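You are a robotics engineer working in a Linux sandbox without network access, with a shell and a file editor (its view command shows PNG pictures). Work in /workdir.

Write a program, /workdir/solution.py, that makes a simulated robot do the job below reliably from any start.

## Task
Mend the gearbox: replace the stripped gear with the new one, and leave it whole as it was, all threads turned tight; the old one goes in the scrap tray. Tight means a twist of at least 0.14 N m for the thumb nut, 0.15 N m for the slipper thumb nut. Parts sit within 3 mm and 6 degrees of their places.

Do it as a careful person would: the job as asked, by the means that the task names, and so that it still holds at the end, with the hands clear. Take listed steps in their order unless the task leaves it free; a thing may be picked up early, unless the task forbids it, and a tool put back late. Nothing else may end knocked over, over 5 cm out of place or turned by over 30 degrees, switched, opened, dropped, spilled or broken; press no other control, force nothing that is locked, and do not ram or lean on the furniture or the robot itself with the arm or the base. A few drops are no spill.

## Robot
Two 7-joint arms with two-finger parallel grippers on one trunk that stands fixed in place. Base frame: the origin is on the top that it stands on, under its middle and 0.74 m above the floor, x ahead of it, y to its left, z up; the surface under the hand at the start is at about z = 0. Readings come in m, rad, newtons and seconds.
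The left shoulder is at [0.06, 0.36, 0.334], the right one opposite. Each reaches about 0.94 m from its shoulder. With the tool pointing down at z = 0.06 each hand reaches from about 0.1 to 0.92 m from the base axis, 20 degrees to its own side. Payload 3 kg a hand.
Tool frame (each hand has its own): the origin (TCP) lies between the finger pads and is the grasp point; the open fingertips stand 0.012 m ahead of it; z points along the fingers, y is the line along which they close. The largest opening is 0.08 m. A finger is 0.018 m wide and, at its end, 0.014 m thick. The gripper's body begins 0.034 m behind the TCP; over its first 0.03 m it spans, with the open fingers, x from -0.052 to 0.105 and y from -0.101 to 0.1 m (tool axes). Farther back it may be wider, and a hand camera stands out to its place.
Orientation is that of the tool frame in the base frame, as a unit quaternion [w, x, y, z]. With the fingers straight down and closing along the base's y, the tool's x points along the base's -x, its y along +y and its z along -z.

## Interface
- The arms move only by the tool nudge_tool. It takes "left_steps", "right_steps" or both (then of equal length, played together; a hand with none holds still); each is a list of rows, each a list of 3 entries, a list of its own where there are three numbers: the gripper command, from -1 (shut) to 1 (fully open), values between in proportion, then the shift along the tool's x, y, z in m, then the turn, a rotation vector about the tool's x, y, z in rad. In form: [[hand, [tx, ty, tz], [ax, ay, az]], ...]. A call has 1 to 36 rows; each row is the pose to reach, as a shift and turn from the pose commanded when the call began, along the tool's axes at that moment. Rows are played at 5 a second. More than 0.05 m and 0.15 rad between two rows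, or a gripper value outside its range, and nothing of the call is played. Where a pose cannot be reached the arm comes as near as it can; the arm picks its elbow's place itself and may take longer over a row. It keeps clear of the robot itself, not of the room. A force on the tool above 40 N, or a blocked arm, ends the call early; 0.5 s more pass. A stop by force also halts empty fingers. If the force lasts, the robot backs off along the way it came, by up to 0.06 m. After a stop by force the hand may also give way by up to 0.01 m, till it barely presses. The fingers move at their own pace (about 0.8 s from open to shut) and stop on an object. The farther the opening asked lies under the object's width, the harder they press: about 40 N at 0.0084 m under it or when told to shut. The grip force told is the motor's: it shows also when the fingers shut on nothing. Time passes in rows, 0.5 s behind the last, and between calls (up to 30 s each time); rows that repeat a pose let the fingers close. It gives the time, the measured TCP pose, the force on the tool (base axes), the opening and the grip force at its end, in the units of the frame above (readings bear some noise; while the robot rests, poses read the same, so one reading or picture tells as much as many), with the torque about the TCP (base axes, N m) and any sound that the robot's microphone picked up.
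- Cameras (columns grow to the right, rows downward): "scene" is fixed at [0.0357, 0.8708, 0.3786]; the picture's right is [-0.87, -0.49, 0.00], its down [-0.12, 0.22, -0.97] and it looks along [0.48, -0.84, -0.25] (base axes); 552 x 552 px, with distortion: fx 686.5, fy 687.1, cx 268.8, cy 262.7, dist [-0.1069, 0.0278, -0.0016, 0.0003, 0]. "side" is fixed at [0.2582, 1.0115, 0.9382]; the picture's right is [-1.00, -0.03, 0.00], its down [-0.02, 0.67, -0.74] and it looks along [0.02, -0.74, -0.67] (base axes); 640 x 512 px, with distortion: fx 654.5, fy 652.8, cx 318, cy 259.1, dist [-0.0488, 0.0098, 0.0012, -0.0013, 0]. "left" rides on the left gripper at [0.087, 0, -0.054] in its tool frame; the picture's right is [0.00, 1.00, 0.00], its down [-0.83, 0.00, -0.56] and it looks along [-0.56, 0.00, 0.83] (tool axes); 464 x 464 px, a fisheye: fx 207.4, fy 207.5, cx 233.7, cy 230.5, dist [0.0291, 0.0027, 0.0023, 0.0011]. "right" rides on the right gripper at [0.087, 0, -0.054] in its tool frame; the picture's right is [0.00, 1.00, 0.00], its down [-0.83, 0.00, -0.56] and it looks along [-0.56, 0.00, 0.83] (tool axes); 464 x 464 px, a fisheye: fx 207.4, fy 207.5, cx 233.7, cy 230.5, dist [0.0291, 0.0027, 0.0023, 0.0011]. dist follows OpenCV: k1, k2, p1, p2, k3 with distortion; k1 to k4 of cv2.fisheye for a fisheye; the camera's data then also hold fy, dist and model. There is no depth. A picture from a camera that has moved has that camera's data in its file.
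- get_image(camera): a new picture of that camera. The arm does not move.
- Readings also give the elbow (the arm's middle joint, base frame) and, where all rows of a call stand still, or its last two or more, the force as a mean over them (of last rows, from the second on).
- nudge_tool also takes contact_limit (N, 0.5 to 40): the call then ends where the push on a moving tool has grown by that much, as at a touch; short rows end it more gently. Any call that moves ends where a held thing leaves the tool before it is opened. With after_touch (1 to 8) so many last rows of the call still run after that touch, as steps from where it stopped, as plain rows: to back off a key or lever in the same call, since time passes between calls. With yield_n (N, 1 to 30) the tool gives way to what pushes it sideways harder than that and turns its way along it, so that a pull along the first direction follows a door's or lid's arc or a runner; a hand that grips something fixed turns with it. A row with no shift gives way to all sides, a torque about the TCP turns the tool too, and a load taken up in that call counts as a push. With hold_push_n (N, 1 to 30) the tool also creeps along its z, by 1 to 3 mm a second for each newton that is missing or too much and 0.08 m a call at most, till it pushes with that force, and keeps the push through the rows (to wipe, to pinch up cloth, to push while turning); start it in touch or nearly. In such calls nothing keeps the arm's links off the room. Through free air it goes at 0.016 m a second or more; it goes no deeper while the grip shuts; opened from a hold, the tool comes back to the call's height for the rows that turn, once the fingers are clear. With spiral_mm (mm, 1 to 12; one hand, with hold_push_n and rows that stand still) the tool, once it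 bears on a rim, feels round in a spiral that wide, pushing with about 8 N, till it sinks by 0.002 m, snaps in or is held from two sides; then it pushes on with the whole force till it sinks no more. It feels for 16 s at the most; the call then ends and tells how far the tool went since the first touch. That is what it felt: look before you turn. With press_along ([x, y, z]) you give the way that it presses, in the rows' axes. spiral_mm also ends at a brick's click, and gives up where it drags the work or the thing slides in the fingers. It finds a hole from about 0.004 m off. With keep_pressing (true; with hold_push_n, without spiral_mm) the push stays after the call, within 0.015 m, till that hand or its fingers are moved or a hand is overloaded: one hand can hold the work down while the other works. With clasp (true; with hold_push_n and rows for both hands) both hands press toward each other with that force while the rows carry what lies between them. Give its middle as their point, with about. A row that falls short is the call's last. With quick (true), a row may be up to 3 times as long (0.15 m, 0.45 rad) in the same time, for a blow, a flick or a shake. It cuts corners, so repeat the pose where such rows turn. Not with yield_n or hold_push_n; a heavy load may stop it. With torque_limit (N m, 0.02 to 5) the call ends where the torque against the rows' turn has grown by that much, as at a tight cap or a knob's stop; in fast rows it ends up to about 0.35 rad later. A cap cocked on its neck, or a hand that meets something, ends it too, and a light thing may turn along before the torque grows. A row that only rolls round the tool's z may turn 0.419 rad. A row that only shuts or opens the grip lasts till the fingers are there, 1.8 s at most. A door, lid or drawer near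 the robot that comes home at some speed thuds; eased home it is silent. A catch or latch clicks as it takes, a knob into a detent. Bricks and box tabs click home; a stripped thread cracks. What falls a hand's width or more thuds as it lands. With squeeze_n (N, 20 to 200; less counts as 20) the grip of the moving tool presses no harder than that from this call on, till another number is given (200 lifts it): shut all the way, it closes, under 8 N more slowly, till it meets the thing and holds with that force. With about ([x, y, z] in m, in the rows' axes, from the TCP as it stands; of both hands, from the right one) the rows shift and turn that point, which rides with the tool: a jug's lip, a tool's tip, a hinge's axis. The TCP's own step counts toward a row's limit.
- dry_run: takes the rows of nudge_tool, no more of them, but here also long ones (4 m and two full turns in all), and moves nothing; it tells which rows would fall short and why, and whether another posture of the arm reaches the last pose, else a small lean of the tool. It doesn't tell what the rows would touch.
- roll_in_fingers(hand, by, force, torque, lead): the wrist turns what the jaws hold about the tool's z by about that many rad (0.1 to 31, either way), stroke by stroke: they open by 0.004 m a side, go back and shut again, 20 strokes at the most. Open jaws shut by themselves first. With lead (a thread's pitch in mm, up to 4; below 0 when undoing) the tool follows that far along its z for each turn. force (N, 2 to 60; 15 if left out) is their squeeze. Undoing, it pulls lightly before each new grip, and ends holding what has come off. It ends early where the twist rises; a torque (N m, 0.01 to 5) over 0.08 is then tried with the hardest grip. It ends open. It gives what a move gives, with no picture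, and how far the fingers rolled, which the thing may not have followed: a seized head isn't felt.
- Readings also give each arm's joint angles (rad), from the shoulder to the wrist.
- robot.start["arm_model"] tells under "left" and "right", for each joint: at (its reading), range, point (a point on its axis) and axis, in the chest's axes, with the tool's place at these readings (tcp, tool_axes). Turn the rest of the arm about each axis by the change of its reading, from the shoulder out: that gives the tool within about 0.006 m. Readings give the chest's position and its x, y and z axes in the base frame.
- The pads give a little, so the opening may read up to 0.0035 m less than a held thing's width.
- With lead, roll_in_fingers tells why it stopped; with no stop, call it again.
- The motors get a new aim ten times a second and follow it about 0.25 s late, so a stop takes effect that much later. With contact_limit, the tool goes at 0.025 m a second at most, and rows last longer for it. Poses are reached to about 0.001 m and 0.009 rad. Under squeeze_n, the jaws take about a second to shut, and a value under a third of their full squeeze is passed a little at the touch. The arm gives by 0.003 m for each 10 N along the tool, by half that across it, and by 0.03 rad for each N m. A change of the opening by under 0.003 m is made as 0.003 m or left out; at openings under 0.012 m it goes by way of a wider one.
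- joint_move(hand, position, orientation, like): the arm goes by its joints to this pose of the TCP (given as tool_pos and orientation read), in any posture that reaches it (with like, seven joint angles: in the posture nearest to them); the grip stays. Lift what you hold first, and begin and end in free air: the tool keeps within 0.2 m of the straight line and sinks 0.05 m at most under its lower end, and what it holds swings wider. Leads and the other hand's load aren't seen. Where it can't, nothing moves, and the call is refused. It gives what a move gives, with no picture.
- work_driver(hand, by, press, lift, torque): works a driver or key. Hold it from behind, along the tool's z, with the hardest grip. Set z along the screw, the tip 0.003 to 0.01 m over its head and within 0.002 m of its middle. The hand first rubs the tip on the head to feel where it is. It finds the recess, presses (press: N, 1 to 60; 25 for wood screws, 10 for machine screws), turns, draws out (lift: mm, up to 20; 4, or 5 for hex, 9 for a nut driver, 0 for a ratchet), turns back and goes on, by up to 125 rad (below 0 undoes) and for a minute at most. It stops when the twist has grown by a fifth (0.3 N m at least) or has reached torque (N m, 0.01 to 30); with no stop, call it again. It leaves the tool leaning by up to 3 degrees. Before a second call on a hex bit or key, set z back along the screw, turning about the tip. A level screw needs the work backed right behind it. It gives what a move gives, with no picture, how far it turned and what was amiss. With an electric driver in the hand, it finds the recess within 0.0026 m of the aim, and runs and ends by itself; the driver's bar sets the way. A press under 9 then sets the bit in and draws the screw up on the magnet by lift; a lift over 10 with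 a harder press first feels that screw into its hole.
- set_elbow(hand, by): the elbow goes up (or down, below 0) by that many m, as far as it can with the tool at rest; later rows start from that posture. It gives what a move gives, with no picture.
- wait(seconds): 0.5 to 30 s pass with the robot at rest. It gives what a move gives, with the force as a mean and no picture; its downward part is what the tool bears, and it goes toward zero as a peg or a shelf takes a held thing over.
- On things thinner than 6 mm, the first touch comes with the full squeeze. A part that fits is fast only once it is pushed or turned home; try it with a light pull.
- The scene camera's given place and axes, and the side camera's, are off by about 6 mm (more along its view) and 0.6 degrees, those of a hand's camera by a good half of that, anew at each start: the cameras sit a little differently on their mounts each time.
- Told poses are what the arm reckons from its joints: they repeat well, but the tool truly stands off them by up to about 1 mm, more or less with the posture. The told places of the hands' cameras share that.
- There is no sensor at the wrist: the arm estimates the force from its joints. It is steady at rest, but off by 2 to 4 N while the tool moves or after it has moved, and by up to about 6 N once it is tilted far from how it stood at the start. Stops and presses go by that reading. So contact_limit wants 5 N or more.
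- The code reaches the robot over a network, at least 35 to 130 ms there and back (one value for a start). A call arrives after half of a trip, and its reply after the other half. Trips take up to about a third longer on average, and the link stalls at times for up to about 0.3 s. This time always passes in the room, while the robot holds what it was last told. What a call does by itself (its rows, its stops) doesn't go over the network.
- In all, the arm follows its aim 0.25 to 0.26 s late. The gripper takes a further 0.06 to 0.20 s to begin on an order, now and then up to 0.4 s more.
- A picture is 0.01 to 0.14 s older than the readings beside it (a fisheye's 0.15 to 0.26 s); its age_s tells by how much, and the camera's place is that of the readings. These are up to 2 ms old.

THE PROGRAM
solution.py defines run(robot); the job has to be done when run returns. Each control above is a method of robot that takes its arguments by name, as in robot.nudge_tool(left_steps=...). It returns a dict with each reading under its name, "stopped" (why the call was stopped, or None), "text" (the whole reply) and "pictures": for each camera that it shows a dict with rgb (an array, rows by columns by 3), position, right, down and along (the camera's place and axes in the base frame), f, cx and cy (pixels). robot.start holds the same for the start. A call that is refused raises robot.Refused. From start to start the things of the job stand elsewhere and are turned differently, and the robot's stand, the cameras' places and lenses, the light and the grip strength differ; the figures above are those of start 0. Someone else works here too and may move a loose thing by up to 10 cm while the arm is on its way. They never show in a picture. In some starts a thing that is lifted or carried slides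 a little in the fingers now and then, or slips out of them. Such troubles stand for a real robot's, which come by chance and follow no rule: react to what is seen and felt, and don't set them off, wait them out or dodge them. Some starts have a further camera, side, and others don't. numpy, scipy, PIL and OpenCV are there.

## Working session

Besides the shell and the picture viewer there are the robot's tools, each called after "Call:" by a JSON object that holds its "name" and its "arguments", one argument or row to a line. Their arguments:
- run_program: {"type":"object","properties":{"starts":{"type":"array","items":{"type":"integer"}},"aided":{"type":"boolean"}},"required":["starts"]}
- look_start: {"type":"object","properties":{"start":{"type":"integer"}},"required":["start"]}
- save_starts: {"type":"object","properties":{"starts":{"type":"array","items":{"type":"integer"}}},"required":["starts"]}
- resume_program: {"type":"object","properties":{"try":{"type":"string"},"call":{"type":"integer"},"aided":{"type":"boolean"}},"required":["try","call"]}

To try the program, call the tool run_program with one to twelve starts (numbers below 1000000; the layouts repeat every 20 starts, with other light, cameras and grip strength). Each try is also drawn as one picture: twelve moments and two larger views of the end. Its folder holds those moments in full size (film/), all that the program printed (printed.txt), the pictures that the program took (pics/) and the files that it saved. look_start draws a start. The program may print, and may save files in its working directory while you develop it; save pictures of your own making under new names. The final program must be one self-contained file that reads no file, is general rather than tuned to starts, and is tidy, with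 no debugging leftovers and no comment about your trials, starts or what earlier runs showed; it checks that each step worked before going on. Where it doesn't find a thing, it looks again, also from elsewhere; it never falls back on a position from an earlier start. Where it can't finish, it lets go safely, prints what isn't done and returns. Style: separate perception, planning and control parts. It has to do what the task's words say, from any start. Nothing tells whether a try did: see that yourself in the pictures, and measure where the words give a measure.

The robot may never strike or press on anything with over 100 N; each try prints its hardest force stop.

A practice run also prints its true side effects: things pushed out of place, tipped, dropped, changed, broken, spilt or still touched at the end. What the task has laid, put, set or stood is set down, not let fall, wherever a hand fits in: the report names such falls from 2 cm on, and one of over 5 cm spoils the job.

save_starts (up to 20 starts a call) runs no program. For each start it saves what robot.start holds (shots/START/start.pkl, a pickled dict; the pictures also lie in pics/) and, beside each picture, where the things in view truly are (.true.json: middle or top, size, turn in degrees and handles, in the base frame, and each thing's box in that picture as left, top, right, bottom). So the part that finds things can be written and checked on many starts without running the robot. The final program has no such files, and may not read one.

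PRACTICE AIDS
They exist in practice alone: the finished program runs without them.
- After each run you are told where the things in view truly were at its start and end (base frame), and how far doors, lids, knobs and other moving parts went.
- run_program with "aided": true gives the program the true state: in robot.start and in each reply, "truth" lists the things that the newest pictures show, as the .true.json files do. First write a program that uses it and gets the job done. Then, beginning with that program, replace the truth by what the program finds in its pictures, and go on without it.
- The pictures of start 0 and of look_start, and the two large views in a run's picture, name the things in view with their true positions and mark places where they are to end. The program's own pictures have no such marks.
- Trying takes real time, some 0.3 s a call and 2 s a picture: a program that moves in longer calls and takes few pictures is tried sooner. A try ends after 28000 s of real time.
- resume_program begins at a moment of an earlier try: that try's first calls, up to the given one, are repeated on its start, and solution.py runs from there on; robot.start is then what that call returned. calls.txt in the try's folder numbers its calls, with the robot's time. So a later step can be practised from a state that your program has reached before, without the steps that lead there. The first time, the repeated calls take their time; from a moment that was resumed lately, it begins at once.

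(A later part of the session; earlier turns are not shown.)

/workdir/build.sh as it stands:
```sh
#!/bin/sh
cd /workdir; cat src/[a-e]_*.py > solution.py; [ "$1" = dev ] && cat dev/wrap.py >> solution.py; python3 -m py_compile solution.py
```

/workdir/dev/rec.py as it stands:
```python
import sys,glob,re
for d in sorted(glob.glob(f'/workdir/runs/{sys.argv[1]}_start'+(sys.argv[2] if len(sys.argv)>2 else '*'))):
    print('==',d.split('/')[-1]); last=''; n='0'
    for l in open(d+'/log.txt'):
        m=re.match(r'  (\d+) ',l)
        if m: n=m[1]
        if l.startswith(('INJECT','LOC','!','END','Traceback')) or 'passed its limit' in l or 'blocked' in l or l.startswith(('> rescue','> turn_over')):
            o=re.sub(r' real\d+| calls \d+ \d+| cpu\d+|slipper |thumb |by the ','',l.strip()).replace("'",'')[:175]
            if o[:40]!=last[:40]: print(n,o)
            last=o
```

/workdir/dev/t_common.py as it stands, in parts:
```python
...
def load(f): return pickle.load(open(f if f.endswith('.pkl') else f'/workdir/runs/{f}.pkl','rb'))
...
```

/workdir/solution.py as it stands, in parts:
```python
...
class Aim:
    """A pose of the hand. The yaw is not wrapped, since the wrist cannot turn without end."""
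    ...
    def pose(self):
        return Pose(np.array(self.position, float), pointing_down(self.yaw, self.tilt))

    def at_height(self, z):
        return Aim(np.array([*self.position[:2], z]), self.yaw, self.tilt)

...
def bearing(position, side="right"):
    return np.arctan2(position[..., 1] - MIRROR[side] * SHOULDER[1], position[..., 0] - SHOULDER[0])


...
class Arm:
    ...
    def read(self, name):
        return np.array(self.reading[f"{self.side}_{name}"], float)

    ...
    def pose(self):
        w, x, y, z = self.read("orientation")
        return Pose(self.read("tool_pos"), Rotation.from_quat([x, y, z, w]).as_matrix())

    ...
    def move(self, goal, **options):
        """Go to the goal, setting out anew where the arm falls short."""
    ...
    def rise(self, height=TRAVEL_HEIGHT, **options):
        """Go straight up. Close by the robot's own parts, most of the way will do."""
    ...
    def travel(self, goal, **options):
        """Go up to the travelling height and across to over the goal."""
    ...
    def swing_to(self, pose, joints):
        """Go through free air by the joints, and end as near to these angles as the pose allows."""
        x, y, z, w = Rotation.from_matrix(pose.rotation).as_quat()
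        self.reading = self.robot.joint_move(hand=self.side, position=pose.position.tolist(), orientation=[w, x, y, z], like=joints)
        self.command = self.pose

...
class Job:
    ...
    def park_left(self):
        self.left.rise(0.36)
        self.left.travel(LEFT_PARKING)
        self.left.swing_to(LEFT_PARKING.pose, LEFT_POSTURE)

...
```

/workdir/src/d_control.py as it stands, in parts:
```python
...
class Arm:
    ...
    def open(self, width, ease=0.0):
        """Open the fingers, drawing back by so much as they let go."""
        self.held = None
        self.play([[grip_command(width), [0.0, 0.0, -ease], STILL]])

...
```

Call:
{"name": "run_program", "arguments": {
  "starts": [2,4,14,18],
  "aided": true
}}

```text
start 2: the program ran to its end; ended at 1547 s after 1592 calls; force stops 0; side effects: none; picture: runs/030_start2/film.png
truly, at the start (base frame, m): differential gear middle [0.31, 0.194, 0.034], turned -90.0 degrees; new gear middle [0.373, 0.014, 0.009], turned -7.0 degrees; gear cover middle [0.31, 0.165, 0.037], turned -90.0 degrees; slipper spur gear middle [0.31, 0.131, 0.062], turned -90.0 degrees; pressure plate middle [0.31, 0.131, 0.071], turned -90.0 degrees; slipper spring middle [0.31, 0.131, 0.083], turned -90.0 degrees; thumb nut middle [0.31, 0.24, 0.055], turned -90.0 degrees; thumb nut middle [0.31, 0.09, 0.055], turned -90.0 degrees; slipper thumb nut middle [0.31, 0.131, 0.097], turned -90.0 degrees; scrap tray top [0.126, 0.023, 0.004], turned -165.0 degrees; gearbox leaflet middle [0.565, 0.112, 0.133], turned -85.0 degrees; orange t-shirt middle [0.601, 0.59, 0.039], its own corners (two of the hem, then the upper outer ends) [[0.681, 0.586, 0.006], [0.606, 0.567, 0.005], [0.584, 0.689, 0.005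], [0.662, 0.517, 0.007]], the middle of its top edge [0.511, 0.643, 0.005], 17% lying open; laundry tub middle [0.61, 0.6, 0.045], turned -90.0 degrees; red lead middle [0.425, -0.194, 0.003]
truly, at the end (base frame, m): differential gear middle [0.31, 0.194, 0.034], turned -90.0 degrees; new gear middle [0.373, 0.014, 0.009], turned -7.0 degrees; gear cover middle [0.31, 0.165, 0.037], turned -90.0 degrees; slipper spur gear middle [0.31, 0.131, 0.062], turned -90.0 degrees; pressure plate middle [0.31, 0.131, 0.071], turned -90.0 degrees; slipper spring middle [0.251, 0.001, 0.007], turned 25.0 degrees; thumb nut middle [0.31, 0.24, 0.055], turned -90.0 degrees; thumb nut middle [0.31, 0.09, 0.055], turned -90.0 degrees; slipper thumb nut middle [0.301, -0.005, 0.007], turned 1.0 degrees; scrap tray top [0.126, 0.023, 0.004], turned -165.0 degrees; scrap tray middle [0.126, 0.023, 0.011], turned -165.0 degrees; black lead middle [0.335, -0.194, 0.003]; white lead middle [0.245, -0.194, 0.003]; red lead middle [0.425, -0.194, 0.003]; gearbox leaflet middle [0.565, 0.112, 0.133], turned -85.0 degrees; black plug middle [0.313, -0.27, 0.006], turned -179.0 degrees
DROP spring 0.05 0.03 at (271.2,8.8) dir 315 ('d46', 0)
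DROP spring 0.05 0.012 at (241.5,21.5) dir 225 ('d34', 90)
DROP spring 0.08 0.03 at (220.0,10.0) dir 270 ('d31', 180)
DROP spring 0.135 0.012 at (221.5,31.5) dir 225 ('d18', 180)
DROP spring 0.08 0.012 at (232.0,30.0) dir 0 ('d18', 90)
DROP spring 0.135 0.03 at (261.2,51.2) dir 45 ('d90', 0)
DROP spring 0.05 0.03 at (320.0,10.0) dir 0 ('d42', 0)
DROP spring 0.05 0.012 at (290.0,-2.0) dir 270 ('d17', 0)
DROP spring 0.08 0.03 at (311.2,31.2) dir 45 ('d45', 90)
DROP spring 0.135 0.012 at (298.5,8.5) dir 45 ('d18', 180)
DROP spring 0.08 0.012 at (230.0,28.0) dir 270 ('d26', 90)
DROP spring 0.135 0.03 at (271.2,41.2) dir 45 ('d45', 0)
DROP thumb nut 0.05 0.03 at (321.2,-31.2) dir 315 ('d38', 0)
DROP thumb nut 0.05 0.012 at (341.5,378.5) dir 135 ('d18', 0)
DROP thumb nut 0.08 0.03 at (330.0,-20.0) dir 90 ('d55', 90)
DROP thumb nut 0.135 0.012 at (228.5,191.5) dir 315 ('d16', 90)
DROP thumb nut 0.08 0.012 at (380.0,318.0) dir 270 ('d21', 180)
DROP thumb nut 0.135 0.03 at (300.0,-40.0) dir 270 ('d35', 180)

start 4: the program ran to its end; ended at 720 s after 644 calls; force stops 0; side effects: none; picture: runs/030_start4/film.png
truly, at the start (base frame, m): differential gear middle [0.31, 0.194, 0.034], turned -90.0 degrees; new gear middle [0.334, -0.125, 0.009], turned -105.0 degrees; gear cover middle [0.31, 0.165, 0.037], turned -90.0 degrees; inner slipper plate middle [0.31, 0.131, 0.053], turned -90.0 degrees; slipper spur gear middle [0.31, 0.131, 0.062], turned -90.0 degrees; pressure plate middle [0.31, 0.131, 0.071], turned -90.0 degrees; slipper spring middle [0.31, 0.131, 0.083], turned -90.0 degrees; thumb nut middle [0.31, 0.24, 0.055], turned -90.0 degrees; thumb nut middle [0.31, 0.09, 0.055], turned -90.0 degrees; slipper thumb nut middle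 [0.31, 0.131, 0.097], turned -90.0 degrees; scrap tray top [0.156, 0.082, 0.004], turned -75.0 degrees; gearbox leaflet middle [0.494, 0.112, 0.133], turned -89.0 degrees; orange t-shirt middle [0.601, 0.59, 0.039], its own corners (two of the hem, then the upper outer ends) [[0.682, 0.585, 0.006], [0.606, 0.567, 0.005], [0.585, 0.688, 0.005], [0.662, 0.517, 0.007]], the middle of its top edge [0.511, 0.643, 0.005], 17% lying open; laundry tub middle [0.61, 0.6, 0.045], turned -90.0 degrees; red lead middle [0.425, -0.194, 0.003]
truly, at the end (base frame, m): differential gear middle [0.31, 0.194, 0.034], turned -90.0 degrees; new gear middle [0.334, -0.125, 0.009], turned -105.0 degrees; gear cover middle [0.31, 0.165, 0.037], turned -90.0 degrees; inner slipper plate middle [0.31, 0.131, 0.053], turned -90.0 degrees; slipper spur gear middle [0.31, 0.131, 0.062], turned -90.0 degrees; pressure plate middle [0.31, 0.131, 0.071], turned -90.0 degrees; slipper spring middle [0.219, 0.197, 0.007], turned -46.0 degrees; thumb nut middle [0.31, 0.24, 0.055], turned -90.0 degrees; thumb nut middle [0.31, 0.09, 0.055], turned -90.0 degrees; slipper thumb nut middle [0.214, 0.002, 0.007], turned 178.0 degrees; scrap tray top [0.156, 0.082, 0.004], turned -75.0 degrees; scrap tray middle [0.156, 0.082, 0.011], turned -75.0 degrees; white lead middle [0.245, -0.194, 0.003]; gearbox leaflet middle [0.494, 0.112, 0.133], turned -89.0 degrees; black lead middle [0.335, -0.194, 0.003]; red lead middle [0.425, -0.194, 0.003]
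DROP spring 0.05 0.03 at (220.0,230.0) dir 90 ('d44', 0)
DROP spring 0.05 0.012 at (200.0,202.0) dir 90 ('d25', 0)
DROP spring 0.08 0.03 at (221.2,21.2) dir 45 ('d30', 0)
DROP spring 0.135 0.012 at (248.5,28.5) dir 45 ('d16', 0)
DROP spring 0.08 0.012 at (228.0,20.0) dir 180 ('d33', 180)
DROP spring 0.135 0.03 at (220.0,240.0) dir 90 ('d43', 180)
DROP spring 0.05 0.03 at (220.0,230.0) dir 90 ('d38', 180)
DROP spring 0.05 0.012 at (220.0,212.0) dir 90 ('d42', 0)
DROP spring 0.08 0.03 at (220.0,230.0) dir 90 ('d53', 0)
DROP spring 0.135 0.012 at (208.0,200.0) dir 180 ('d18', 0)
DROP spring 0.08 0.012 at (208.5,198.5) dir 45 ('d18', 0)
DROP spring 0.135 0.03 at (220.0,230.0) dir 90 ('d33', 0)
DROP thumb nut 0.05 0.03 at (240.0,50.0) dir 90 ('d49', 0)
DROP thumb nut 0.05 0.012 at (308.0,380.0) dir 180 ('d21', 0)
DROP thumb nut 0.08 0.03 at (211.2,11.2) dir 45 ('d40', 0)
DROP thumb nut 0.135 0.012 at (320.0,318.0) dir 270 ('d19', 90)
DROP thumb nut 0.08 0.012 at (200.0,2.0) dir 90 ('d20', 180)
DROP thumb nut 0.135 0.03 at (178.8,-31.2) dir 225 ('d48', 180)

start 14: the program ran to its end; ended at 1346 s after 1091 calls; force stops 0; side effects: none; picture: runs/030_start14/film.png
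truly, at the start (base frame, m): differential gear middle [0.31, 0.194, 0.034], turned -90.0 degrees; new gear middle [0.192, -0.068, 0.009], turned -123.0 degrees; gear cover middle [0.31, 0.165, 0.037], turned -90.0 degrees; slipper spur gear middle [0.31, 0.131, 0.062], turned -90.0 degrees; pressure plate middle [0.31, 0.131, 0.071], turned -90.0 degrees; slipper spring middle [0.31, 0.131, 0.083], turned -90.0 degrees; thumb nut middle [0.31, 0.24, 0.055], turned -90.0 degrees; thumb nut middle [0.31, 0.09, 0.055], turned -90.0 degrees; slipper thumb nut middle [0.31, 0.131, 0.097], turned -90.0 degrees; scrap tray top [0.417, -0.06, 0.004], turned -51.0 degrees; gearbox leaflet middle [0.601, 0.106, 0.133], turned -90.0 degrees; orange t-shirt middle [0.601, 0.59, 0.039], its own corners (two of the hem, then the upper outer ends) [[0.682, 0.585, 0.006], [0.606, 0.567, 0.005], [0.585, 0.688, 0.005], [0.662, 0.517, 0.007]], the middle of its top edge [0.511, 0.643, 0.005], 17% lying open; scrap tray middle [0.417, -0.06, 0.011], turned -51.0 degrees; laundry tub middle [0.61, 0.6, 0.045], turned -90.0 degrees; red lead middle [0.425, -0.194, 0.003]; red plug middle [0.447, -0.27, 0.006], turned -179.0 degrees
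truly, at the end (base frame, m): differential gear middle [0.31, 0.194, 0.034], turned -90.0 degrees; new gear middle [0.192, -0.068, 0.009], turned -123.0 degrees; gear cover middle [0.31, 0.165, 0.037], turned -90.0 degrees; slipper spur gear middle [0.31, 0.131, 0.062], turned -91.0 degrees; pressure plate middle [0.31, 0.131, 0.071], turned -91.0 degrees; slipper spring middle [0.221, 0.11, 0.007], turned -165.0 degrees; thumb nut middle [0.31, 0.24, 0.055], turned -90.0 degrees; thumb nut middle [0.31, 0.09, 0.055], turned -90.0 degrees; slipper thumb nut middle [0.222, 0.026, 0.007], turned -3.0 degrees; scrap tray top [0.417, -0.06, 0.004], turned -51.0 degrees; scrap tray middle [0.417, -0.06, 0.011], turned -51.0 degrees; white lead middle [0.245, -0.194, 0.003]; black lead middle [0.335, -0.194, 0.003]; white plug middle [0.223, -0.268, 0.006], turned -137.0 degrees; white plug middle [0.267, -0.268, 0.006], turned -148.0 degrees; red lead middle [0.425, -0.194, 0.003]
DROP spring 0.05 0.03 at (280.0,30.0) dir 0 ('d61', 90)
DROP spring 0.05 0.012 at (211.5,61.5) dir 225 ('d29', 90)
DROP spring 0.08 0.03 at (220.0,40.0) dir 270 ('d19', 180)
DROP spring 0.135 0.012 at (211.5,61.5) dir 225 ('d32', 180)
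DROP spring 0.08 0.012 at (211.5,61.5) dir 225 ('d23', 90)
DROP spring 0.135 0.03 at (198.8,91.2) dir 135 ('d30', 180)
DROP spring 0.05 0.03 at (241.2,48.8) dir 315 ('d41', 180)
DROP spring 0.05 0.012 at (228.5,61.5) dir 315 ('d22', 180)
DROP spring 0.08 0.03 at (241.2,28.8) dir 315 ('d33', 180)
DROP spring 0.135 0.012 at (211.5,78.5) dir 135 ('d29', 0)
DROP spring 0.08 0.012 at (198.0,60.0) dir 180 ('d35', 180)
DROP spring 0.135 0.03 at (351.2,-11.2) dir 315 ('d44', 90)
DROP thumb nut 0.05 0.03 at (230.0,10.0) dir 270 ('d61', 0)
DROP thumb nut 0.05 0.012 at (228.5,58.5) dir 45 ('d16', 0)
DROP thumb nut 0.08 0.03 at (241.2,28.8) dir 315 ('d52', 90)
DROP thumb nut 0.135 0.012 at (370.0,322.0) dir 90 ('d15', 180)
DROP thumb nut 0.08 0.012 at (240.0,42.0) dir 90 ('d17', 180)
DROP thumb nut 0.135 0.03 at (198.8,51.2) dir 135 ('d34', 180)

start 18: the program ran to its end; ended at 1332 s after 1300 calls; force stops 0; side effects: none; picture: runs/030_start18/film.png
truly, at the start (base frame, m): differential gear middle [0.31, 0.194, 0.034], turned -90.0 degrees; new gear middle [0.262, -0.001, 0.009], turned -75.0 degrees; gear cover middle [0.31, 0.165, 0.037], turned -90.0 degrees; inner slipper plate middle [0.31, 0.131, 0.053], turned -90.0 degrees; slipper spur gear middle [0.31, 0.131, 0.062], turned -90.0 degrees; pressure plate middle [0.31, 0.131, 0.071], turned -90.0 degrees; slipper spring middle [0.31, 0.131, 0.083], turned -90.0 degrees; thumb nut middle [0.31, 0.24, 0.055], turned -90.0 degrees; thumb nut middle [0.31, 0.09, 0.055], turned -90.0 degrees; slipper thumb nut middle [0.31, 0.131, 0.097], turned -90.0 degrees; scrap tray top [0.437, 0.024, 0.004], turned -69.0 degrees; orange t-shirt middle [0.601, 0.59, 0.039], its own corners (two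 of the hem, then the upper outer ends) [[0.682, 0.585, 0.006], [0.606, 0.567, 0.005], [0.585, 0.688, 0.005], [0.662, 0.517, 0.007]], the middle of its top edge [0.511, 0.643, 0.005], 17% lying open; scrap tray middle [0.437, 0.024, 0.011], turned -69.0 degrees; gearbox leaflet middle [0.615, 0.211, 0.133], turned -89.0 degrees; laundry tub middle [0.61, 0.6, 0.045], turned -90.0 degrees; red lead middle [0.425, -0.194, 0.003]
truly, at the end (base frame, m): differential gear middle [0.31, 0.194, 0.034], turned -90.0 degrees; new gear middle [0.262, -0.001, 0.009], turned -75.0 degrees; gear cover middle [0.31, 0.165, 0.037], turned -90.0 degrees; inner slipper plate middle [0.31, 0.131, 0.053], turned -90.0 degrees; slipper spur gear middle [0.31, 0.131, 0.062], turned -90.0 degrees; pressure plate middle [0.31, 0.131, 0.071], turned -90.0 degrees; slipper spring middle [0.222, 0.05, 0.007], turned -111.0 degrees; thumb nut middle [0.31, 0.24, 0.055], turned -90.0 degrees; thumb nut middle [0.31, 0.09, 0.055], turned -90.0 degrees; slipper thumb nut middle [0.364, 0.294, 0.007], turned -102.0 degrees; scrap tray top [0.437, 0.024, 0.004], turned -69.0 degrees; gearbox leaflet middle [0.615, 0.211, 0.133], turned -89.0 degrees; scrap tray middle [0.437, 0.024, 0.011], turned -69.0 degrees; orange t-shirt middle [0.601, 0.59, 0.039], its own corners (two of the hem, then the upper outer ends) [[0.682, 0.585, 0.006], [0.606, 0.567, 0.005], [0.585, 0.688, 0.005], [0.662, 0.517, 0.007]], the middle of its top edge [0.511, 0.643, 0.005], 17% lying open; laundry tub middle [0.61, 0.6, 0.045], turned -90.0 degrees
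DROP spring 0.05 0.03 at (220.0,40.0) dir 270 ('d42', 0)
DROP spring 0.05 0.012 at (208.0,70.0) dir 180 ('d33', 90)
DROP spring 0.08 0.03 at (220.0,100.0) dir 90 ('d50', 90)
DROP spring 0.135 0.012 at (228.5,61.5) dir 315 ('d8', 180)
DROP spring 0.08 0.012 at (330.0,12.0) dir 90 ('d41', 0)
DROP spring 0.135 0.03 at (351.2,298.8) dir 315 ('d39', 90)
DROP spring 0.05 0.03 at (241.2,48.8) dir 315 ('d59', 90)
DROP spring 0.05 0.012 at (338.5,18.5) dir 45 ('d24', 180)
DROP spring 0.08 0.03 at (318.8,21.2) dir 135 ('d43', 90)
DROP spring 0.135 0.012 at (228.5,68.5) dir 45 ('d21', 90)
DROP spring 0.08 0.012 at (318.0,10.0) dir 180 ('d21', 0)
DROP spring 0.135 0.03 at (361.2,31.2) dir 45 ('d31', 90)
DROP thumb nut 0.05 0.03 at (220.0,220.0) dir 90 ('d44', 0)
DROP thumb nut 0.05 0.012 at (330.0,318.0) dir 270 ('d12', 0)
DROP thumb nut 0.08 0.03 at (220.0,220.0) dir 90 ('d66', 0)
DROP thumb nut 0.135 0.012 at (391.5,298.5) dir 135 ('d27', 0)
DROP thumb nut 0.08 0.012 at (390.0,332.0) dir 90 ('d17', 90)
DROP thumb nut 0.135 0.03 at (300.0,330.0) dir 180 ('d73', 180)
```

```bash
cd /workdir; python3 dev/rec.py 030 2 | cut -c1-150 | head -70
```

```text
== 030_start2
125 LOC spring at (224.6,3.9) -> ((272.1,37.7,7.2), 88) truth {((0.272, 0.037, 0.007), 90)}
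141 LOC spring at (279.1,37.7) -> ((272.1,37.6,7.7), 84) truth {((0.272, 0.037, 0.007), 90)}
141 > rescue spring t194
148 !  rescue spring Slipped the spring did not come along
166 LOC spring at (246.1,37.4) -> ((275.7,37.4,7.1), 89) truth {((0.276, 0.037, 0.007), 90)}
166 > rescue spring t231
173 !  rescue spring Slipped the spring did not come along
191 LOC spring at (217.8,37.5) -> ((276.4,37.6,7.0), 90) truth {((0.276, 0.037, 0.007), 90)}
207 LOC spring at (283.4,37.3) -> ((275.8,37.3,7.5), 86) truth {((0.276, 0.037, 0.007), 90)}
207 > rescue spring t285
214 !  rescue spring Slipped the spring did not come along
232 LOC spring at (248.7,37.0) -> ((277.9,48.0,8.8), 12) truth {((0.278, 0.047, 0.007), 90)}
232 > rescue spring t326
264 LOC spring at (300.0,0.0) -> ((298.8,-0.3,7.2), 87) truth {((0.299, 0.0, 0.007), 90)}
264 > rescue spring t369
271 !  rescue spring Slipped the spring did not come along
289 LOC spring at (323.9,-4.6) -> ((297.1,-4.9,8.1), 81) truth {((0.297, -0.005, 0.007), 90)}
289 > rescue spring t404
324 LOC spring at (210.0,190.0) -> ((207.5,186.7,7.1), 1) truth {((0.207, 0.187, 0.007), 180)}
358 LOC spring at (220.1,-50.5) -> ((215.1,40.9,7.2), 2) truth {((0.215, 0.041, 0.007), 180)}
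374 LOC spring at (215.3,41.0) -> ((214.6,40.8,7.2), 2) truth {((0.215, 0.041, 0.007), 180)}
407 LOC spring at (203.8,14.5) -> ((233.7,43.9,7.3), 3) truth {((0.234, 0.044, 0.007), 180)}
441 LOC spring at (256.0,29.6) -> ((220.2,15.3,7.0), 90) truth {((0.22, 0.016, 0.007), 90)}
441 > rescue spring t575
479 LOC spring at (310.0,10.0) -> ((311.8,11.0,7.2), 1) truth {((0.312, 0.011, 0.007), 180)}
578 LOC spring at (353.9,72.9) -> ((270.8,14.0,7.3), 87) truth {((0.27, 0.014, 0.007), 90)}
594 LOC spring at (274.2,8.0) -> ((270.5,14.3,7.2), 88) truth {((0.27, 0.014, 0.007), 90)}
594 > rescue spring t729
632 LOC spring at (350.0,-90.0) -> ((350.8,-91.9,7.4), 4) truth {((0.351, -0.091, 0.007), 180)}
665 LOC spring at (315.6,26.0) -> ((284.9,-4.8,7.3), 3) truth {((0.285, -0.004, 0.007), 180)}
699 LOC spring at (230.1,4.2) -> ((239.0,52.1,7.0), 89) truth {((0.239, 0.052, 0.007), 90)}
715 LOC spring at (244.1,56.9) -> ((239.0,51.6,7.8), 82) truth {((0.239, 0.052, 0.007), 90)}
715 > rescue spring t856
769 LOC spring at (270.0,0.0) -> ((273.2,1.7,7.2), 2) truth {((0.273, 0.002, 0.007), 0)}
850 !  pick_up nut Blocked the place is out of the right hands reach
906 LOC nut at (320.0,330.0) -> None truth set()
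908 !  take_off nut Blocked there is no way for the right hand to [0.31  0.131 0.105]
924 LOC nut at (313.9,83.9) -> None truth {((0.319, 0.33, 0.007), 0)}
980 LOC nut at (260.0,140.0) -> None truth set()
1014 LOC nut at (420.0,140.0) -> None truth set()
1030 LOC nut at (260.0,-80.0) -> None truth {((0.319, 0.33, 0.007), 0)}
1048 LOC nut at (420.0,-80.0) -> None truth {((0.319, 0.33, 0.007), 0)}
1104 LOC nut at (260.0,360.0) -> None truth set()
1140 LOC nut at (420.0,360.0) -> None truth set()
1142 !  take_off nut Blocked there is no way for the right hand to [0.31  0.131 0.105]
1160 LOC nut at (389.5,-39.9) -> None truth {((0.319, 0.33, 0.007), 0)}
1178 LOC nut at (420.0,-80.0) -> None truth {((0.319, 0.33, 0.007), 0)}
1194 LOC nut at (260.0,-80.0) -> None truth {((0.319, 0.33, 0.007), 0)}
1210 LOC nut at (420.0,140.0) -> None truth {((0.319, 0.33, 0.007), 0)}
1226 LOC nut at (260.0,140.0) -> ((319.1,330.2,7.6), 3) truth {((0.319, 0.33, 0.007), 0)}
1242 LOC nut at (319.0,329.9) -> ((319.5,329.7,7.3), 1) truth {((0.319, 0.33, 0.007), 0)}
1242 > rescue nut t1185
1274 LOC nut at (310.0,-20.0) -> ((310.3,-20.5,7.4), 2) truth {((0.31, -0.02, 0.007), 0)}
1353 LOC nut at (329.8,40.1) -> ((339.1,-73.2,12.6), 89) truth {((0.338, -0.074, 0.012), 90)}
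1369 LOC nut at (343.6,-78.6) -> ((338.6,-73.6,11.9), 90) truth {((0.338, -0.074, 0.012), 90)}
1369 > rescue nut t1324
1403 LOC nut at (210.0,200.0) -> ((208.2,198.2,7.6), 3) truth {((0.208, 0.198, 0.007), 0)}
1436 LOC nut at (245.2,175.0) -> ((233.5,207.1,12.5), 90) truth {((0.233, 0.207, 0.012), 90)}
1436 > rescue nut t1403
1477 1477 t1444.0 r 6 (389.4,350.5,20.4) y-150 F [1.9, 1.2, -0.8] Tz 0.09 op 22.7 g 44.0 c STOP row 6 : the arm was blocked {the right forearm leant o
1495 LOC nut at (390.0,350.0) -> ((386.9,347.2,7.4), 2) truth {((0.386, 0.347, 0.007), 180)}
1529 LOC nut at (379.7,293.6) -> ((378.3,338.8,7.7), 3) truth {((0.378, 0.339, 0.007), 180)}
1576 LOC nut at (300.9,-100.1) -> ((300.7,-5.3,7.5), 3) truth {((0.301, -0.005, 0.007), 180)}
1592 LOC nut at (300.8,-5.6) -> ((300.8,-5.5,7.4), 2) truth {((0.301, -0.005, 0.007), 180)}
1592 END t1547
```

```bash
cd /workdir && L=runs/030_start2/log.txt; awk '$1>=142 && $1<=148 || $1>=167&&$1<=173' $L | grep -E "^  [0-9]" | cut -c1-150; echo; awk '$1>=776 && $1<=790 || $1>=846 && $1<=853' $L | grep -E "^  [0-9]" | cut -c1-190; awk '$1>=1470 && $1<=1479' $L | grep -E "^  [0-9]" | cut -c1-330; grep -h "leant\|was blocked" runs/030*/log.txt | cut -c1-260
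```

```text
  144 t209.3 r 2 (245.4,37.6,135.5) y-0 F [2.1, 2.0, -0.2] Tz -0.06 op 26.2 g 0.0 q  
  145 t212.2 r 12 (245.5,37.8,80.8) y-0 F [2.7, 1.2, 1.8] Tz 0.12 op 26.2 g 0.1 c  
  146 t215.8 r 15 (266.4,37.8,22.7) y0 F [1.7, 1.0, 1.4] Tz -0.06 op 26.2 g 0.5 c STOP row 15 : the force on the tool changed by as much as was asked 
  147 t216.9 r 1 (265.7,38.2,25.2) y0 F [-0.5, 0.4, 8.4] Tz -0.11 op 0.0 g 32.3 s  
  148 t220.1 r 13 (246.1,37.4,80.3) y0 F [2.1, 0.5, -1.1] Tz -0.1 op 0.0 g 32.5 c  
  169 t245.1 r 5 (219.2,36.9,135.8) y180 F [3.2, 1.3, -0.2] Tz -0.23 op 27.2 g 0.0 q  
  170 t248.6 r 15 (218.5,36.9,63.0) y-180 F [2.6, 1.6, 1.1] Tz -0.12 op 27.2 g 0.1 c  
  171 t251.9 r 14 (259.9,37.1,23.1) y-180 F [0.6, 1.0, 0.5] Tz -0.13 op 27.2 g 0.0 c STOP row 13 : the force on the tool changed by as much as was ask
  172 t253.0 r 1 (260.0,37.1,23.1) y-180 F [1.1, 1.1, -0.3] Tz -0.13 op 0.0 g 32.2 s  
  173 t255.9 r 12 (218.5,37.3,64.6) y-180 F [2.6, 2.1, 0.3] Tz -0.31 op 0.0 g 33.0 c  

  776 t924.4 r 5 (272.4,1.4,15.3) y15 F [2.0, -0.5, 2.8] Tz 0.12 op 30.4 g 0.0 c  
  777 t925.6 r 1 (272.3,1.3,15.2) y15 F [1.9, -0.6, 2.7] Tz 0.1 op 12.8 g 44.2 s  
  778 t926.9 r 4 (272.5,1.0,134.9) y15 F [1.4, -1.0, -0.5] Tz 0.02 op 12.8 g 44.5   
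  779 dry right hand would fall short: row 1, 2, 3, 4, 5 (row 1: joint 1 at its end (1 is at the shoulder); short by 0.044 m and 0
  780 dry right hand would fall short: row 1, 2, 3, 4, 5, 6, 7 (row 1: joint 1 at its end (1 is at the shoulder); short by 0.025 m
  782 dry right hand would fall short: row 1, 2, 3, 4, 5 (row 1: joint 1 at its end (1 is at the shoulder); short by 0.046 m and 0
  783 dry right hand would fall short: row 1, 2, 3, 4, 5, 6, 7 (row 1: joint 1 at its end (1 is at the shoulder); short by 0.025 m
  785 dry right hand would fall short: row 1, 2, 3, 4, 5 (row 1: joint 1 at its end (1 is at the shoulder); short by 0.044 m and 0
  786 dry right hand would fall short: row 1, 2, 3, 4, 5, 6, 7 (row 1: joint 1 at its end (1 is at the shoulder); short by 0.025 m
  787 dry right hand would fall short: row 1, 2, 3, 4, 5 (row 1: joint 1 at its end (1 is at the shoulder); short by 0.046 m and 0
  788 dry right hand would fall short: row 1, 2, 3, 4, 5, 6, 7 (row 1: joint 1 at its end (1 is at the shoulder); short by 0.025 m
  789 dry right hand would fall short: row 1, 2, 3, 4, 5 (row 1: joint 1, 7 at its end (1 is at the shoulder); short by 0.054 m an
  790 dry right hand would fall short: row 1, 2, 3, 4, 5, 6, 7 (row 1: joint 1 at its end (1 is at the shoulder); short by 0.025 m
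  846 dry right hand would fall short: row 1, 2, 3, 4, 5, 6, 7, 8 (row 1: joint 1 at its end (1 is at the shoulder); short by 0.03
  847 dry right hand would fall short: row 1, 2, 3, 4, 5, 6, 7 (row 1: joint 1 at its end (1 is at the shoulder); short by 0.061 m
  848 dry right hand would fall short: row 1, 2, 3, 4, 5, 6, 7, 8, 9 (row 1: joint 1 at its end (1 is at the shoulder); short by 0
  849 dry right hand would fall short: row 1, 2, 3, 4, 5 (row 1: joint 1 at its end (1 is at the shoulder); short by 0.226 m and 0
  850 dry right hand would fall short: row 1, 2, 3, 4, 5, 6, 7 (row 1: joint 1 at its end (1 is at the shoulder); short by 0.031 m
  851 dry right hand would fall short: row 1 (row 1: joint 1 at its end (1 is at the shoulder); short by 0.225 m and 0.733 rad; an
  852 dry right hand would fall short: row 1, 2, 3 (row 1: joint 1 at its end (1 is at the shoulder); short by 0.031 m and 0.0 rad
  853 dry right hand would fall short: row 1 (row 1: joint 1 at its end (1 is at the shoulder); short by 0.177 m and 0.716 rad; an
  1471 t1433.4 r 2 (209.3,198.3,135.0) y20 F [1.5, 1.0, 0.6] Tz -0.21 op 22.7 g 44.2   
  1473 t1438.1 r 20 (348.0,315.3,134.8) y166 F [3.8, -0.2, 1.9] Tz -0.03 op 22.7 g 43.8   
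  1474 t1440.4 r 9 (389.7,350.2,134.0) y-150 F [2.0, 0.5, 0.9] Tz 0.12 op 22.7 g 44.0   
  1475 pic  INHAND slipper thumb nut tool(2.9,-0.4,5.0) tilt 156 yaw -9.0
  1476 t1442.1 r 3 (390.1,349.8,45.8) y-150 F [2.6, 0.3, -1.1] Tz 0.15 op 22.7 g 43.9   
  1477 t1444.0 r 6 (389.4,350.5,20.4) y-150 F [1.9, 1.2, -0.8] Tz 0.09 op 22.7 g 44.0 c STOP row 6 : the arm was blocked {'the right forearm leant on something, up to 17 N': ''}
  1478 t1445.2 r 1 (389.3,349.7,21.5) y-150 F [1.5, 1.2, -0.8] Tz 0.01 op 34.9 g 0.1   
  1479 t1446.6 r 4 (389.3,349.8,134.1) y-150 F [3.1, 1.6, 0.6] Tz 0.08 op 34.9 g 0.1   
  1477 t1444.0 r 6 (389.4,350.5,20.4) y-150 F [1.9, 1.2, -0.8] Tz 0.09 op 22.7 g 44.0 c STOP row 6 : the arm was blocked {'the right forearm leant on something, up to 17 N': ''}
  528 t593.6 r 15 (323.5,329.1,28.0) y-130 F [-0.2, 1.9, -0.4] Tz -0.1 op 36.0 g 0.0 c STOP row 14 : the arm was blocked (forearm on something outside) {'the right forearm leant on something, up to 21 N': ''}
  529 t594.8 r 1 (323.5,329.1,28.0) y-130 F [-0.2, 1.9, 0.1] Tz -0.14 op 22.1 g 46.6 s  {'the right forearm leant on something, up to 5 N': ''}
  530 t597.8 r 12 (295.3,295.5,65.5) y-130 F [0.4, 3.7, -0.2] Tz -0.12 op 22.1 g 45.6 c  {'the right forearm leant on something, up to 5 N': ''}
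```

```bash
cd /workdir && for s in 4 14 18; do python3 dev/rec.py 030 $s | grep -v "^[0-9]* LOC.*-> ((" | cut -c1-130 | tr '\n' ';' | sed 's/Slipped the//g; s/rescue/R/g'; echo; done
```

```text
== 030_start4;519 > R nut t567;528 528 t593.6 r 15 (323.5,329.1,28.0) y-130 F [-0.2, 1.9, -0.4] Tz -0.1 op 36.0 g 0.0 c STOP row 14 : the arm was blocked (forear;644 END t720;
== 030_start14;124 > R spring t193;207 > R spring t305;220 !  set_aside spring  fingers do not hold the part;244 !  pick_up spring Blocked the right hand did not get to [0.232 0.145 0.015];268 !  pick_up spring Blocked the right hand did not get to [0.232 0.145 0.015];292 !  pick_up spring Blocked the right hand did not get to [0.232 0.145 0.015];309 > R spring t437;474 > R spring t643;797 > R spring t1017;915 > R nut t1158;1091 END t1346;
== 030_start18;142 > R spring t205;237 > R spring t312;382 > R spring t478;467 > R spring t592;605 > R spring t732;702 > R spring t822;825 > R spring t946;907 !  pick_up nut Blocked the place is out of the right hands reach;963 LOC nut at (390.0,300.0) -> None truth set();965 !  take_off nut Blocked there is no way for the right hand to [0.311 0.132 0.105];981 LOC nut at (220.2,50.2) -> None truth {((0.39, 0.3, 0.007), 0)};1037 LOC nut at (260.0,140.0) -> None truth set();1053 LOC nut at (260.0,-80.0) -> None truth {((0.39, 0.3, 0.007), 0)};1195 > R nut t1221;1300 END t1332;
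```

```bash
cd /workdir && L=runs/030_start14/log.txt; awk '$1>=208 && $1<=221 || $1>=238&&$1<=245 || $1>=310 && $1<=318' $L | grep -E "^  [0-9]" | cut -c1-190; grep -c "joint 1 at its end" runs/0{21,25,28}*/log.txt; grep -h "dry" runs/0{21,25,28}*/log.txt | sed 's/.*(row [0-9]*: //' | cut -c1-32 | sort | uniq -c | sort -rn | head; python3 - <<'EOF'
import pickle
d=pickle.load(open('/workdir/shots/0/start.pkl','rb'))
for j in d['arm_model']['right']['joints'] if isinstance(d['arm_model']['right'],dict) and 'joints' in d['arm_model']['right'] else [d['arm_model']['right']]: print(j)
EOF
```

```text
  210 t319.6 r 1 (224.2,75.6,135.0) y0 F [0.2, -0.8, -1.2] Tz 0.13 op 26.5 g 0.0 q  
  211 t322.4 r 11 (223.8,75.5,84.1) y0 F [-0.2, -0.2, -0.5] Tz 0.3 op 26.5 g 0.1 c  
  212 t326.0 r 15 (234.4,75.3,14.6) y-0 F [0.4, -0.5, 0.1] Tz 0.12 op 26.5 g 0.0 c  
  213 t327.1 r 1 (234.3,75.2,14.6) y-0 F [0.4, -0.6, 0.0] Tz 0.13 op 12.6 g 42.1 s  
  214 t330.7 r 15 (224.4,75.6,84.0) y-0 F [-0.2, -0.9, -0.4] Tz -0.11 op 12.6 g 41.9 c  
  215 dry right hand would fall short: row 2, 3, 4, 5, 6 (row 2: the arm is stretched; short by 0.052 m and 0.367 rad; no clear po
  216 dry right hand would fall short: row 4, 5, 6, 7, 8 (row 4: the arm would meet the other arm; short by 0.092 m and 0.0 rad; n
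  218 t332.5 r 2 (224.6,75.2,134.9) y-0 F [0.0, -0.3, 0.3] Tz -0.1 op 12.6 g 41.3   
  220 t335.4 r 20 (222.6,120.8,135.2) y79 F [0.8, -1.8, 0.6] Tz -0.05 op 0.0 g 29.7  STOP row 11 : the held thing left the tool {'heard': 'thud'}
  221 t336.8 r 1 (222.5,120.9,136.0) y78 F [-0.1, -2.1, -0.1] Tz 0.03 op 12.0 g 0.1   
  240 t362.4 r 15 (233.2,145.3,134.9) y-0 F [-0.1, -1.5, -0.2] Tz 0.02 op 29.6 g 0.1 q  
  241 t363.6 r 3 (233.1,145.3,99.9) y0 F [0.9, -1.2, 0.9] Tz 0.05 op 29.6 g 0.0   
  242 pic 
  243 t365.3 r 2 (232.0,145.6,34.7) y0 F [0.0, -1.3, 1.1] Tz 0.06 op 29.6 g 0.1   
  244 t366.9 r 4 (231.9,145.5,19.4) y0 F [-1.2, -0.9, 1.4] Tz 0.09 op 29.6 g 0.1 c STOP row 4 : the force on the tool changed by as much as was asked 
  245 t368.4 r 4 (231.8,143.4,134.9) y-0 F [0.6, -1.8, -0.6] Tz -0.05 op 29.6 g 0.0   
  312 t457.8 r 15 (221.1,144.9,135.2) y-0 F [0.5, -1.7, -0.2] Tz -0.1 op 26.0 g 0.1 q  
  313 t460.6 r 11 (220.4,144.8,83.6) y0 F [0.5, -0.5, 0.6] Tz 0.18 op 26.0 g 0.1 c  
  314 t464.3 r 15 (231.9,144.2,13.6) y0 F [-0.2, -0.4, 1.3] Tz 0.14 op 26.0 g 0.0 c  
  315 t465.5 r 1 (231.8,144.2,13.8) y0 F [-0.1, -0.5, 1.7] Tz 0.15 op 12.8 g 41.7 s  
  316 t469.1 r 15 (221.1,145.3,83.1) y0 F [1.1, -1.1, 0.9] Tz -0.13 op 12.8 g 42.2 c  
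  318 t470.7 r 2 (220.4,144.8,134.6) y0 F [0.8, -0.6, 0.4] Tz -0.1 op 12.8 g 41.8   
runs/021_start12/log.txt:0
runs/021_start13/log.txt:0
runs/021_start6/log.txt:0
runs/021_start8/log.txt:0
runs/025_start109/log.txt:2
runs/025_start110/log.txt:0
runs/025_start114/log.txt:0
runs/025_start115/log.txt:0
runs/028_start109/log.txt:0
runs/028_start116/log.txt:0
runs/028_start117/log.txt:0
runs/028_start118/log.txt:0
   1011 the arm would meet the robot's b
    110 joint 1, 4 at its end (1 is at t
     32 the arm is stretched; short by 0
     16 the arm would meet the other arm
      2 joint 1 at its end (1 is at the 
{'at': [0.65834, 0.05637, 0.09076, 1.85528, -0.00541, 1.23028, 0.74997], 'range': [[-2.86234, 2.86234], [-1.72788, 1.72788], [-2.86234, 2.86234], [0.10472, 3.03687], [-2.86234, 2.86234], [-0.57596, 3.12414], [-3.64774, 2.07694]], 'point': [[0.06, -0.36, 0.0], [0.06, -0.36, 0.0], [0.0741, -0.3491, 0.3155], [0.1344, -0.293, 0.3109], [0.4195, -0.0276, 0.2604], [0.4195, -0.0276, 0.2604], [0.4839, 0.0324, 0.1534]], 'axis': [[0.0, 0.0, 1.0], [-0.6118, 0.791, 0.0], [0.0446, 0.0345, 0.9984], [-0.6808, 0.7324, 0.0051], [0.6892, 0.643, -0.3341], [-0.6822, 0.7312, 0.0], [0.0, -0.0001, -1.0]], 'slides': [False, False, False, False, False, False, False], 'tcp': [0.4839, 0.0324, 0.0534], 'tool_axes': [[-1.0, -0.0007, 0.0], [-0.0007, 1.0, -0.0001], [0.0, -0.0001, -1.0]]}
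```

```bash
cd /workdir && cat > dev/p8.py <<'EOF'

def run(robot):
    job=Job(robot); arm=job.arm; arm.rise(0.36); job.park_left(); rng=np.random.default_rng(int(abs(robot.start['left_tool_pos'][0])*1e4))
    def js(): return np.round(arm.read('joint angles'),2).tolist()
    out=open('log.txt','w')
    for i in range(70):
        p=np.array([rng.uniform(0.2,0.38),rng.uniform(-0.12,0.1) if i%4 else rng.uniform(0.1,0.33),0.135])
        aim=Aim(p,np.radians(rng.uniform(-20,250)),np.radians(rng.choice([0,0,0,0,15,-20,40])))
        try:
            arm.travel(aim)
            if p[1]<0.02 and i%2: arm.move(aim.at_height(0.05)); arm.rise()
            r=''
        except Failure as e: r=str(e)[:20]
        j=js(); print(i,np.round(p[:2],2),np.degrees([aim.yaw,aim.tilt]).round(),j,'b%.2f'%bearing(arm.pose.position),'ez%.2f'%arm.read('elbow')[2],r,file=out,flush=True)
        if abs(j[2])>2.0 or abs(j[0])>2.6:
            arm.reading=robot.set_elbow(hand='right',by=0.2); print('  elbow',js(),arm.reading['text'][-200:].replace('\n',' '),file=out)
            arm.command=arm.pose; arm.rise(0.28); j=js(); t=arm.reading['time']
            try: arm.swing_to(arm.pose,[bearing(arm.pose.position),0,0,j[3],0,j[5],j[6]]); print('  swing',js(),arm.reading['time']-t,file=out)
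            except robot.Refused as e: print('  refused',e,file=out)
EOF
./build.sh; cat dev/p8.py >> solution.py
```

```text
(no output)
```

Call:
{"name": "run_program", "arguments": {
  "starts": [2,18],
  "aided": true
}}

```text
start 2: the program ran to its end; ended at 223 s after 193 calls; force stops 0; side effects: none; picture: runs/031_start2/film.png
truly, at the start (base frame, m): differential gear middle [0.31, 0.194, 0.034], turned -90.0 degrees; new gear middle [0.373, 0.014, 0.009], turned -7.0 degrees; gear cover middle [0.31, 0.165, 0.037], turned -90.0 degrees; slipper spur gear middle [0.31, 0.131, 0.062], turned -90.0 degrees; pressure plate middle [0.31, 0.131, 0.071], turned -90.0 degrees; slipper spring middle [0.31, 0.131, 0.083], turned -90.0 degrees; thumb nut middle [0.31, 0.24, 0.055], turned -90.0 degrees; thumb nut middle [0.31, 0.09, 0.055], turned -90.0 degrees; slipper thumb nut middle [0.31, 0.131, 0.097], turned -90.0 degrees; scrap tray top [0.126, 0.023, 0.004], turned -165.0 degrees; gearbox leaflet middle [0.565, 0.112, 0.133], turned -85.0 degrees; orange t-shirt middle [0.601, 0.59, 0.039], its own corners (two of the hem, then the upper outer ends) [[0.681, 0.586, 0.006], [0.606, 0.567, 0.005], [0.584, 0.689, 0.005], [0.662, 0.517, 0.007]], the middle of its top edge [0.511, 0.643, 0.005], 17% lying open; laundry tub middle [0.61, 0.6, 0.045], turned -90.0 degrees; red lead middle [0.425, -0.194, 0.003]
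truly, at the end (base frame, m): differential gear middle [0.31, 0.194, 0.034], turned -90.0 degrees; new gear middle [0.373, 0.014, 0.009], turned -7.0 degrees; gear cover middle [0.31, 0.165, 0.037], turned -90.0 degrees; slipper spur gear middle [0.31, 0.131, 0.062], turned -90.0 degrees; pressure plate middle [0.31, 0.131, 0.071], turned -90.0 degrees; slipper spring middle [0.31, 0.131, 0.083], turned -90.0 degrees; thumb nut middle [0.31, 0.24, 0.055], turned -90.0 degrees; thumb nut middle [0.31, 0.09, 0.055], turned -90.0 degrees; slipper thumb nut middle [0.31, 0.131, 0.097], turned -90.0 degrees; scrap tray top [0.126, 0.023, 0.004], turned -165.0 degrees; gearbox leaflet middle [0.565, 0.112, 0.133], turned -85.0 degrees; scrap tray middle [0.126, 0.023, 0.011], turned -165.0 degrees; black lead middle [0.335, -0.194, 0.003]; white lead middle [0.245, -0.194, 0.003]; red lead middle [0.425, -0.194, 0.003]; black plug middle [0.313, -0.27, 0.006], turned -179.0 degrees

start 18: the program ran to its end; ended at 255 s after 201 calls; force stops 1, the hardest at 40 N; side effects: none; picture: runs/031_start18/film.png
truly, at the start (base frame, m): differential gear middle [0.31, 0.194, 0.034], turned -90.0 degrees; new gear middle [0.262, -0.001, 0.009], turned -75.0 degrees; gear cover middle [0.31, 0.165, 0.037], turned -90.0 degrees; inner slipper plate middle [0.31, 0.131, 0.053], turned -90.0 degrees; slipper spur gear middle [0.31, 0.131, 0.062], turned -90.0 degrees; pressure plate middle [0.31, 0.131, 0.071], turned -90.0 degrees; slipper spring middle [0.31, 0.131, 0.083], turned -90.0 degrees; thumb nut middle [0.31, 0.24, 0.055], turned -90.0 degrees; thumb nut middle [0.31, 0.09, 0.055], turned -90.0 degrees; slipper thumb nut middle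 [0.31, 0.131, 0.097], turned -90.0 degrees; scrap tray top [0.437, 0.024, 0.004], turned -69.0 degrees; orange t-shirt middle [0.601, 0.59, 0.039], its own corners (two of the hem, then the upper outer ends) [[0.682, 0.585, 0.006], [0.606, 0.567, 0.005], [0.585, 0.688, 0.005], [0.662, 0.517, 0.007]], the middle of its top edge [0.511, 0.643, 0.005], 17% lying open; scrap tray middle [0.437, 0.024, 0.011], turned -69.0 degrees; gearbox leaflet middle [0.615, 0.211, 0.133], turned -89.0 degrees; laundry tub middle [0.61, 0.6, 0.045], turned -90.0 degrees; red lead middle [0.425, -0.194, 0.003]
truly, at the end (base frame, m): differential gear middle [0.31, 0.194, 0.034], turned -90.0 degrees; new gear middle [0.262, -0.001, 0.009], turned -75.0 degrees; gear cover middle [0.31, 0.165, 0.037], turned -90.0 degrees; inner slipper plate middle [0.31, 0.131, 0.053], turned -90.0 degrees; slipper spur gear middle [0.31, 0.131, 0.062], turned -90.0 degrees; pressure plate middle [0.31, 0.131, 0.071], turned -90.0 degrees; slipper spring middle [0.31, 0.131, 0.083], turned -90.0 degrees; thumb nut middle [0.31, 0.24, 0.055], turned -90.0 degrees; thumb nut middle [0.31, 0.09, 0.055], turned -90.0 degrees; slipper thumb nut middle [0.31, 0.131, 0.097], turned -90.0 degrees; scrap tray top [0.437, 0.024, 0.004], turned -69.0 degrees; scrap tray middle [0.437, 0.024, 0.011], turned -69.0 degrees; white lead middle [0.245, -0.194, 0.003]; black lead middle [0.335, -0.194, 0.003]; red lead middle [0.425, -0.194, 0.003]; white plug middle [0.267, -0.268, 0.006], turned -148.0 degrees
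```

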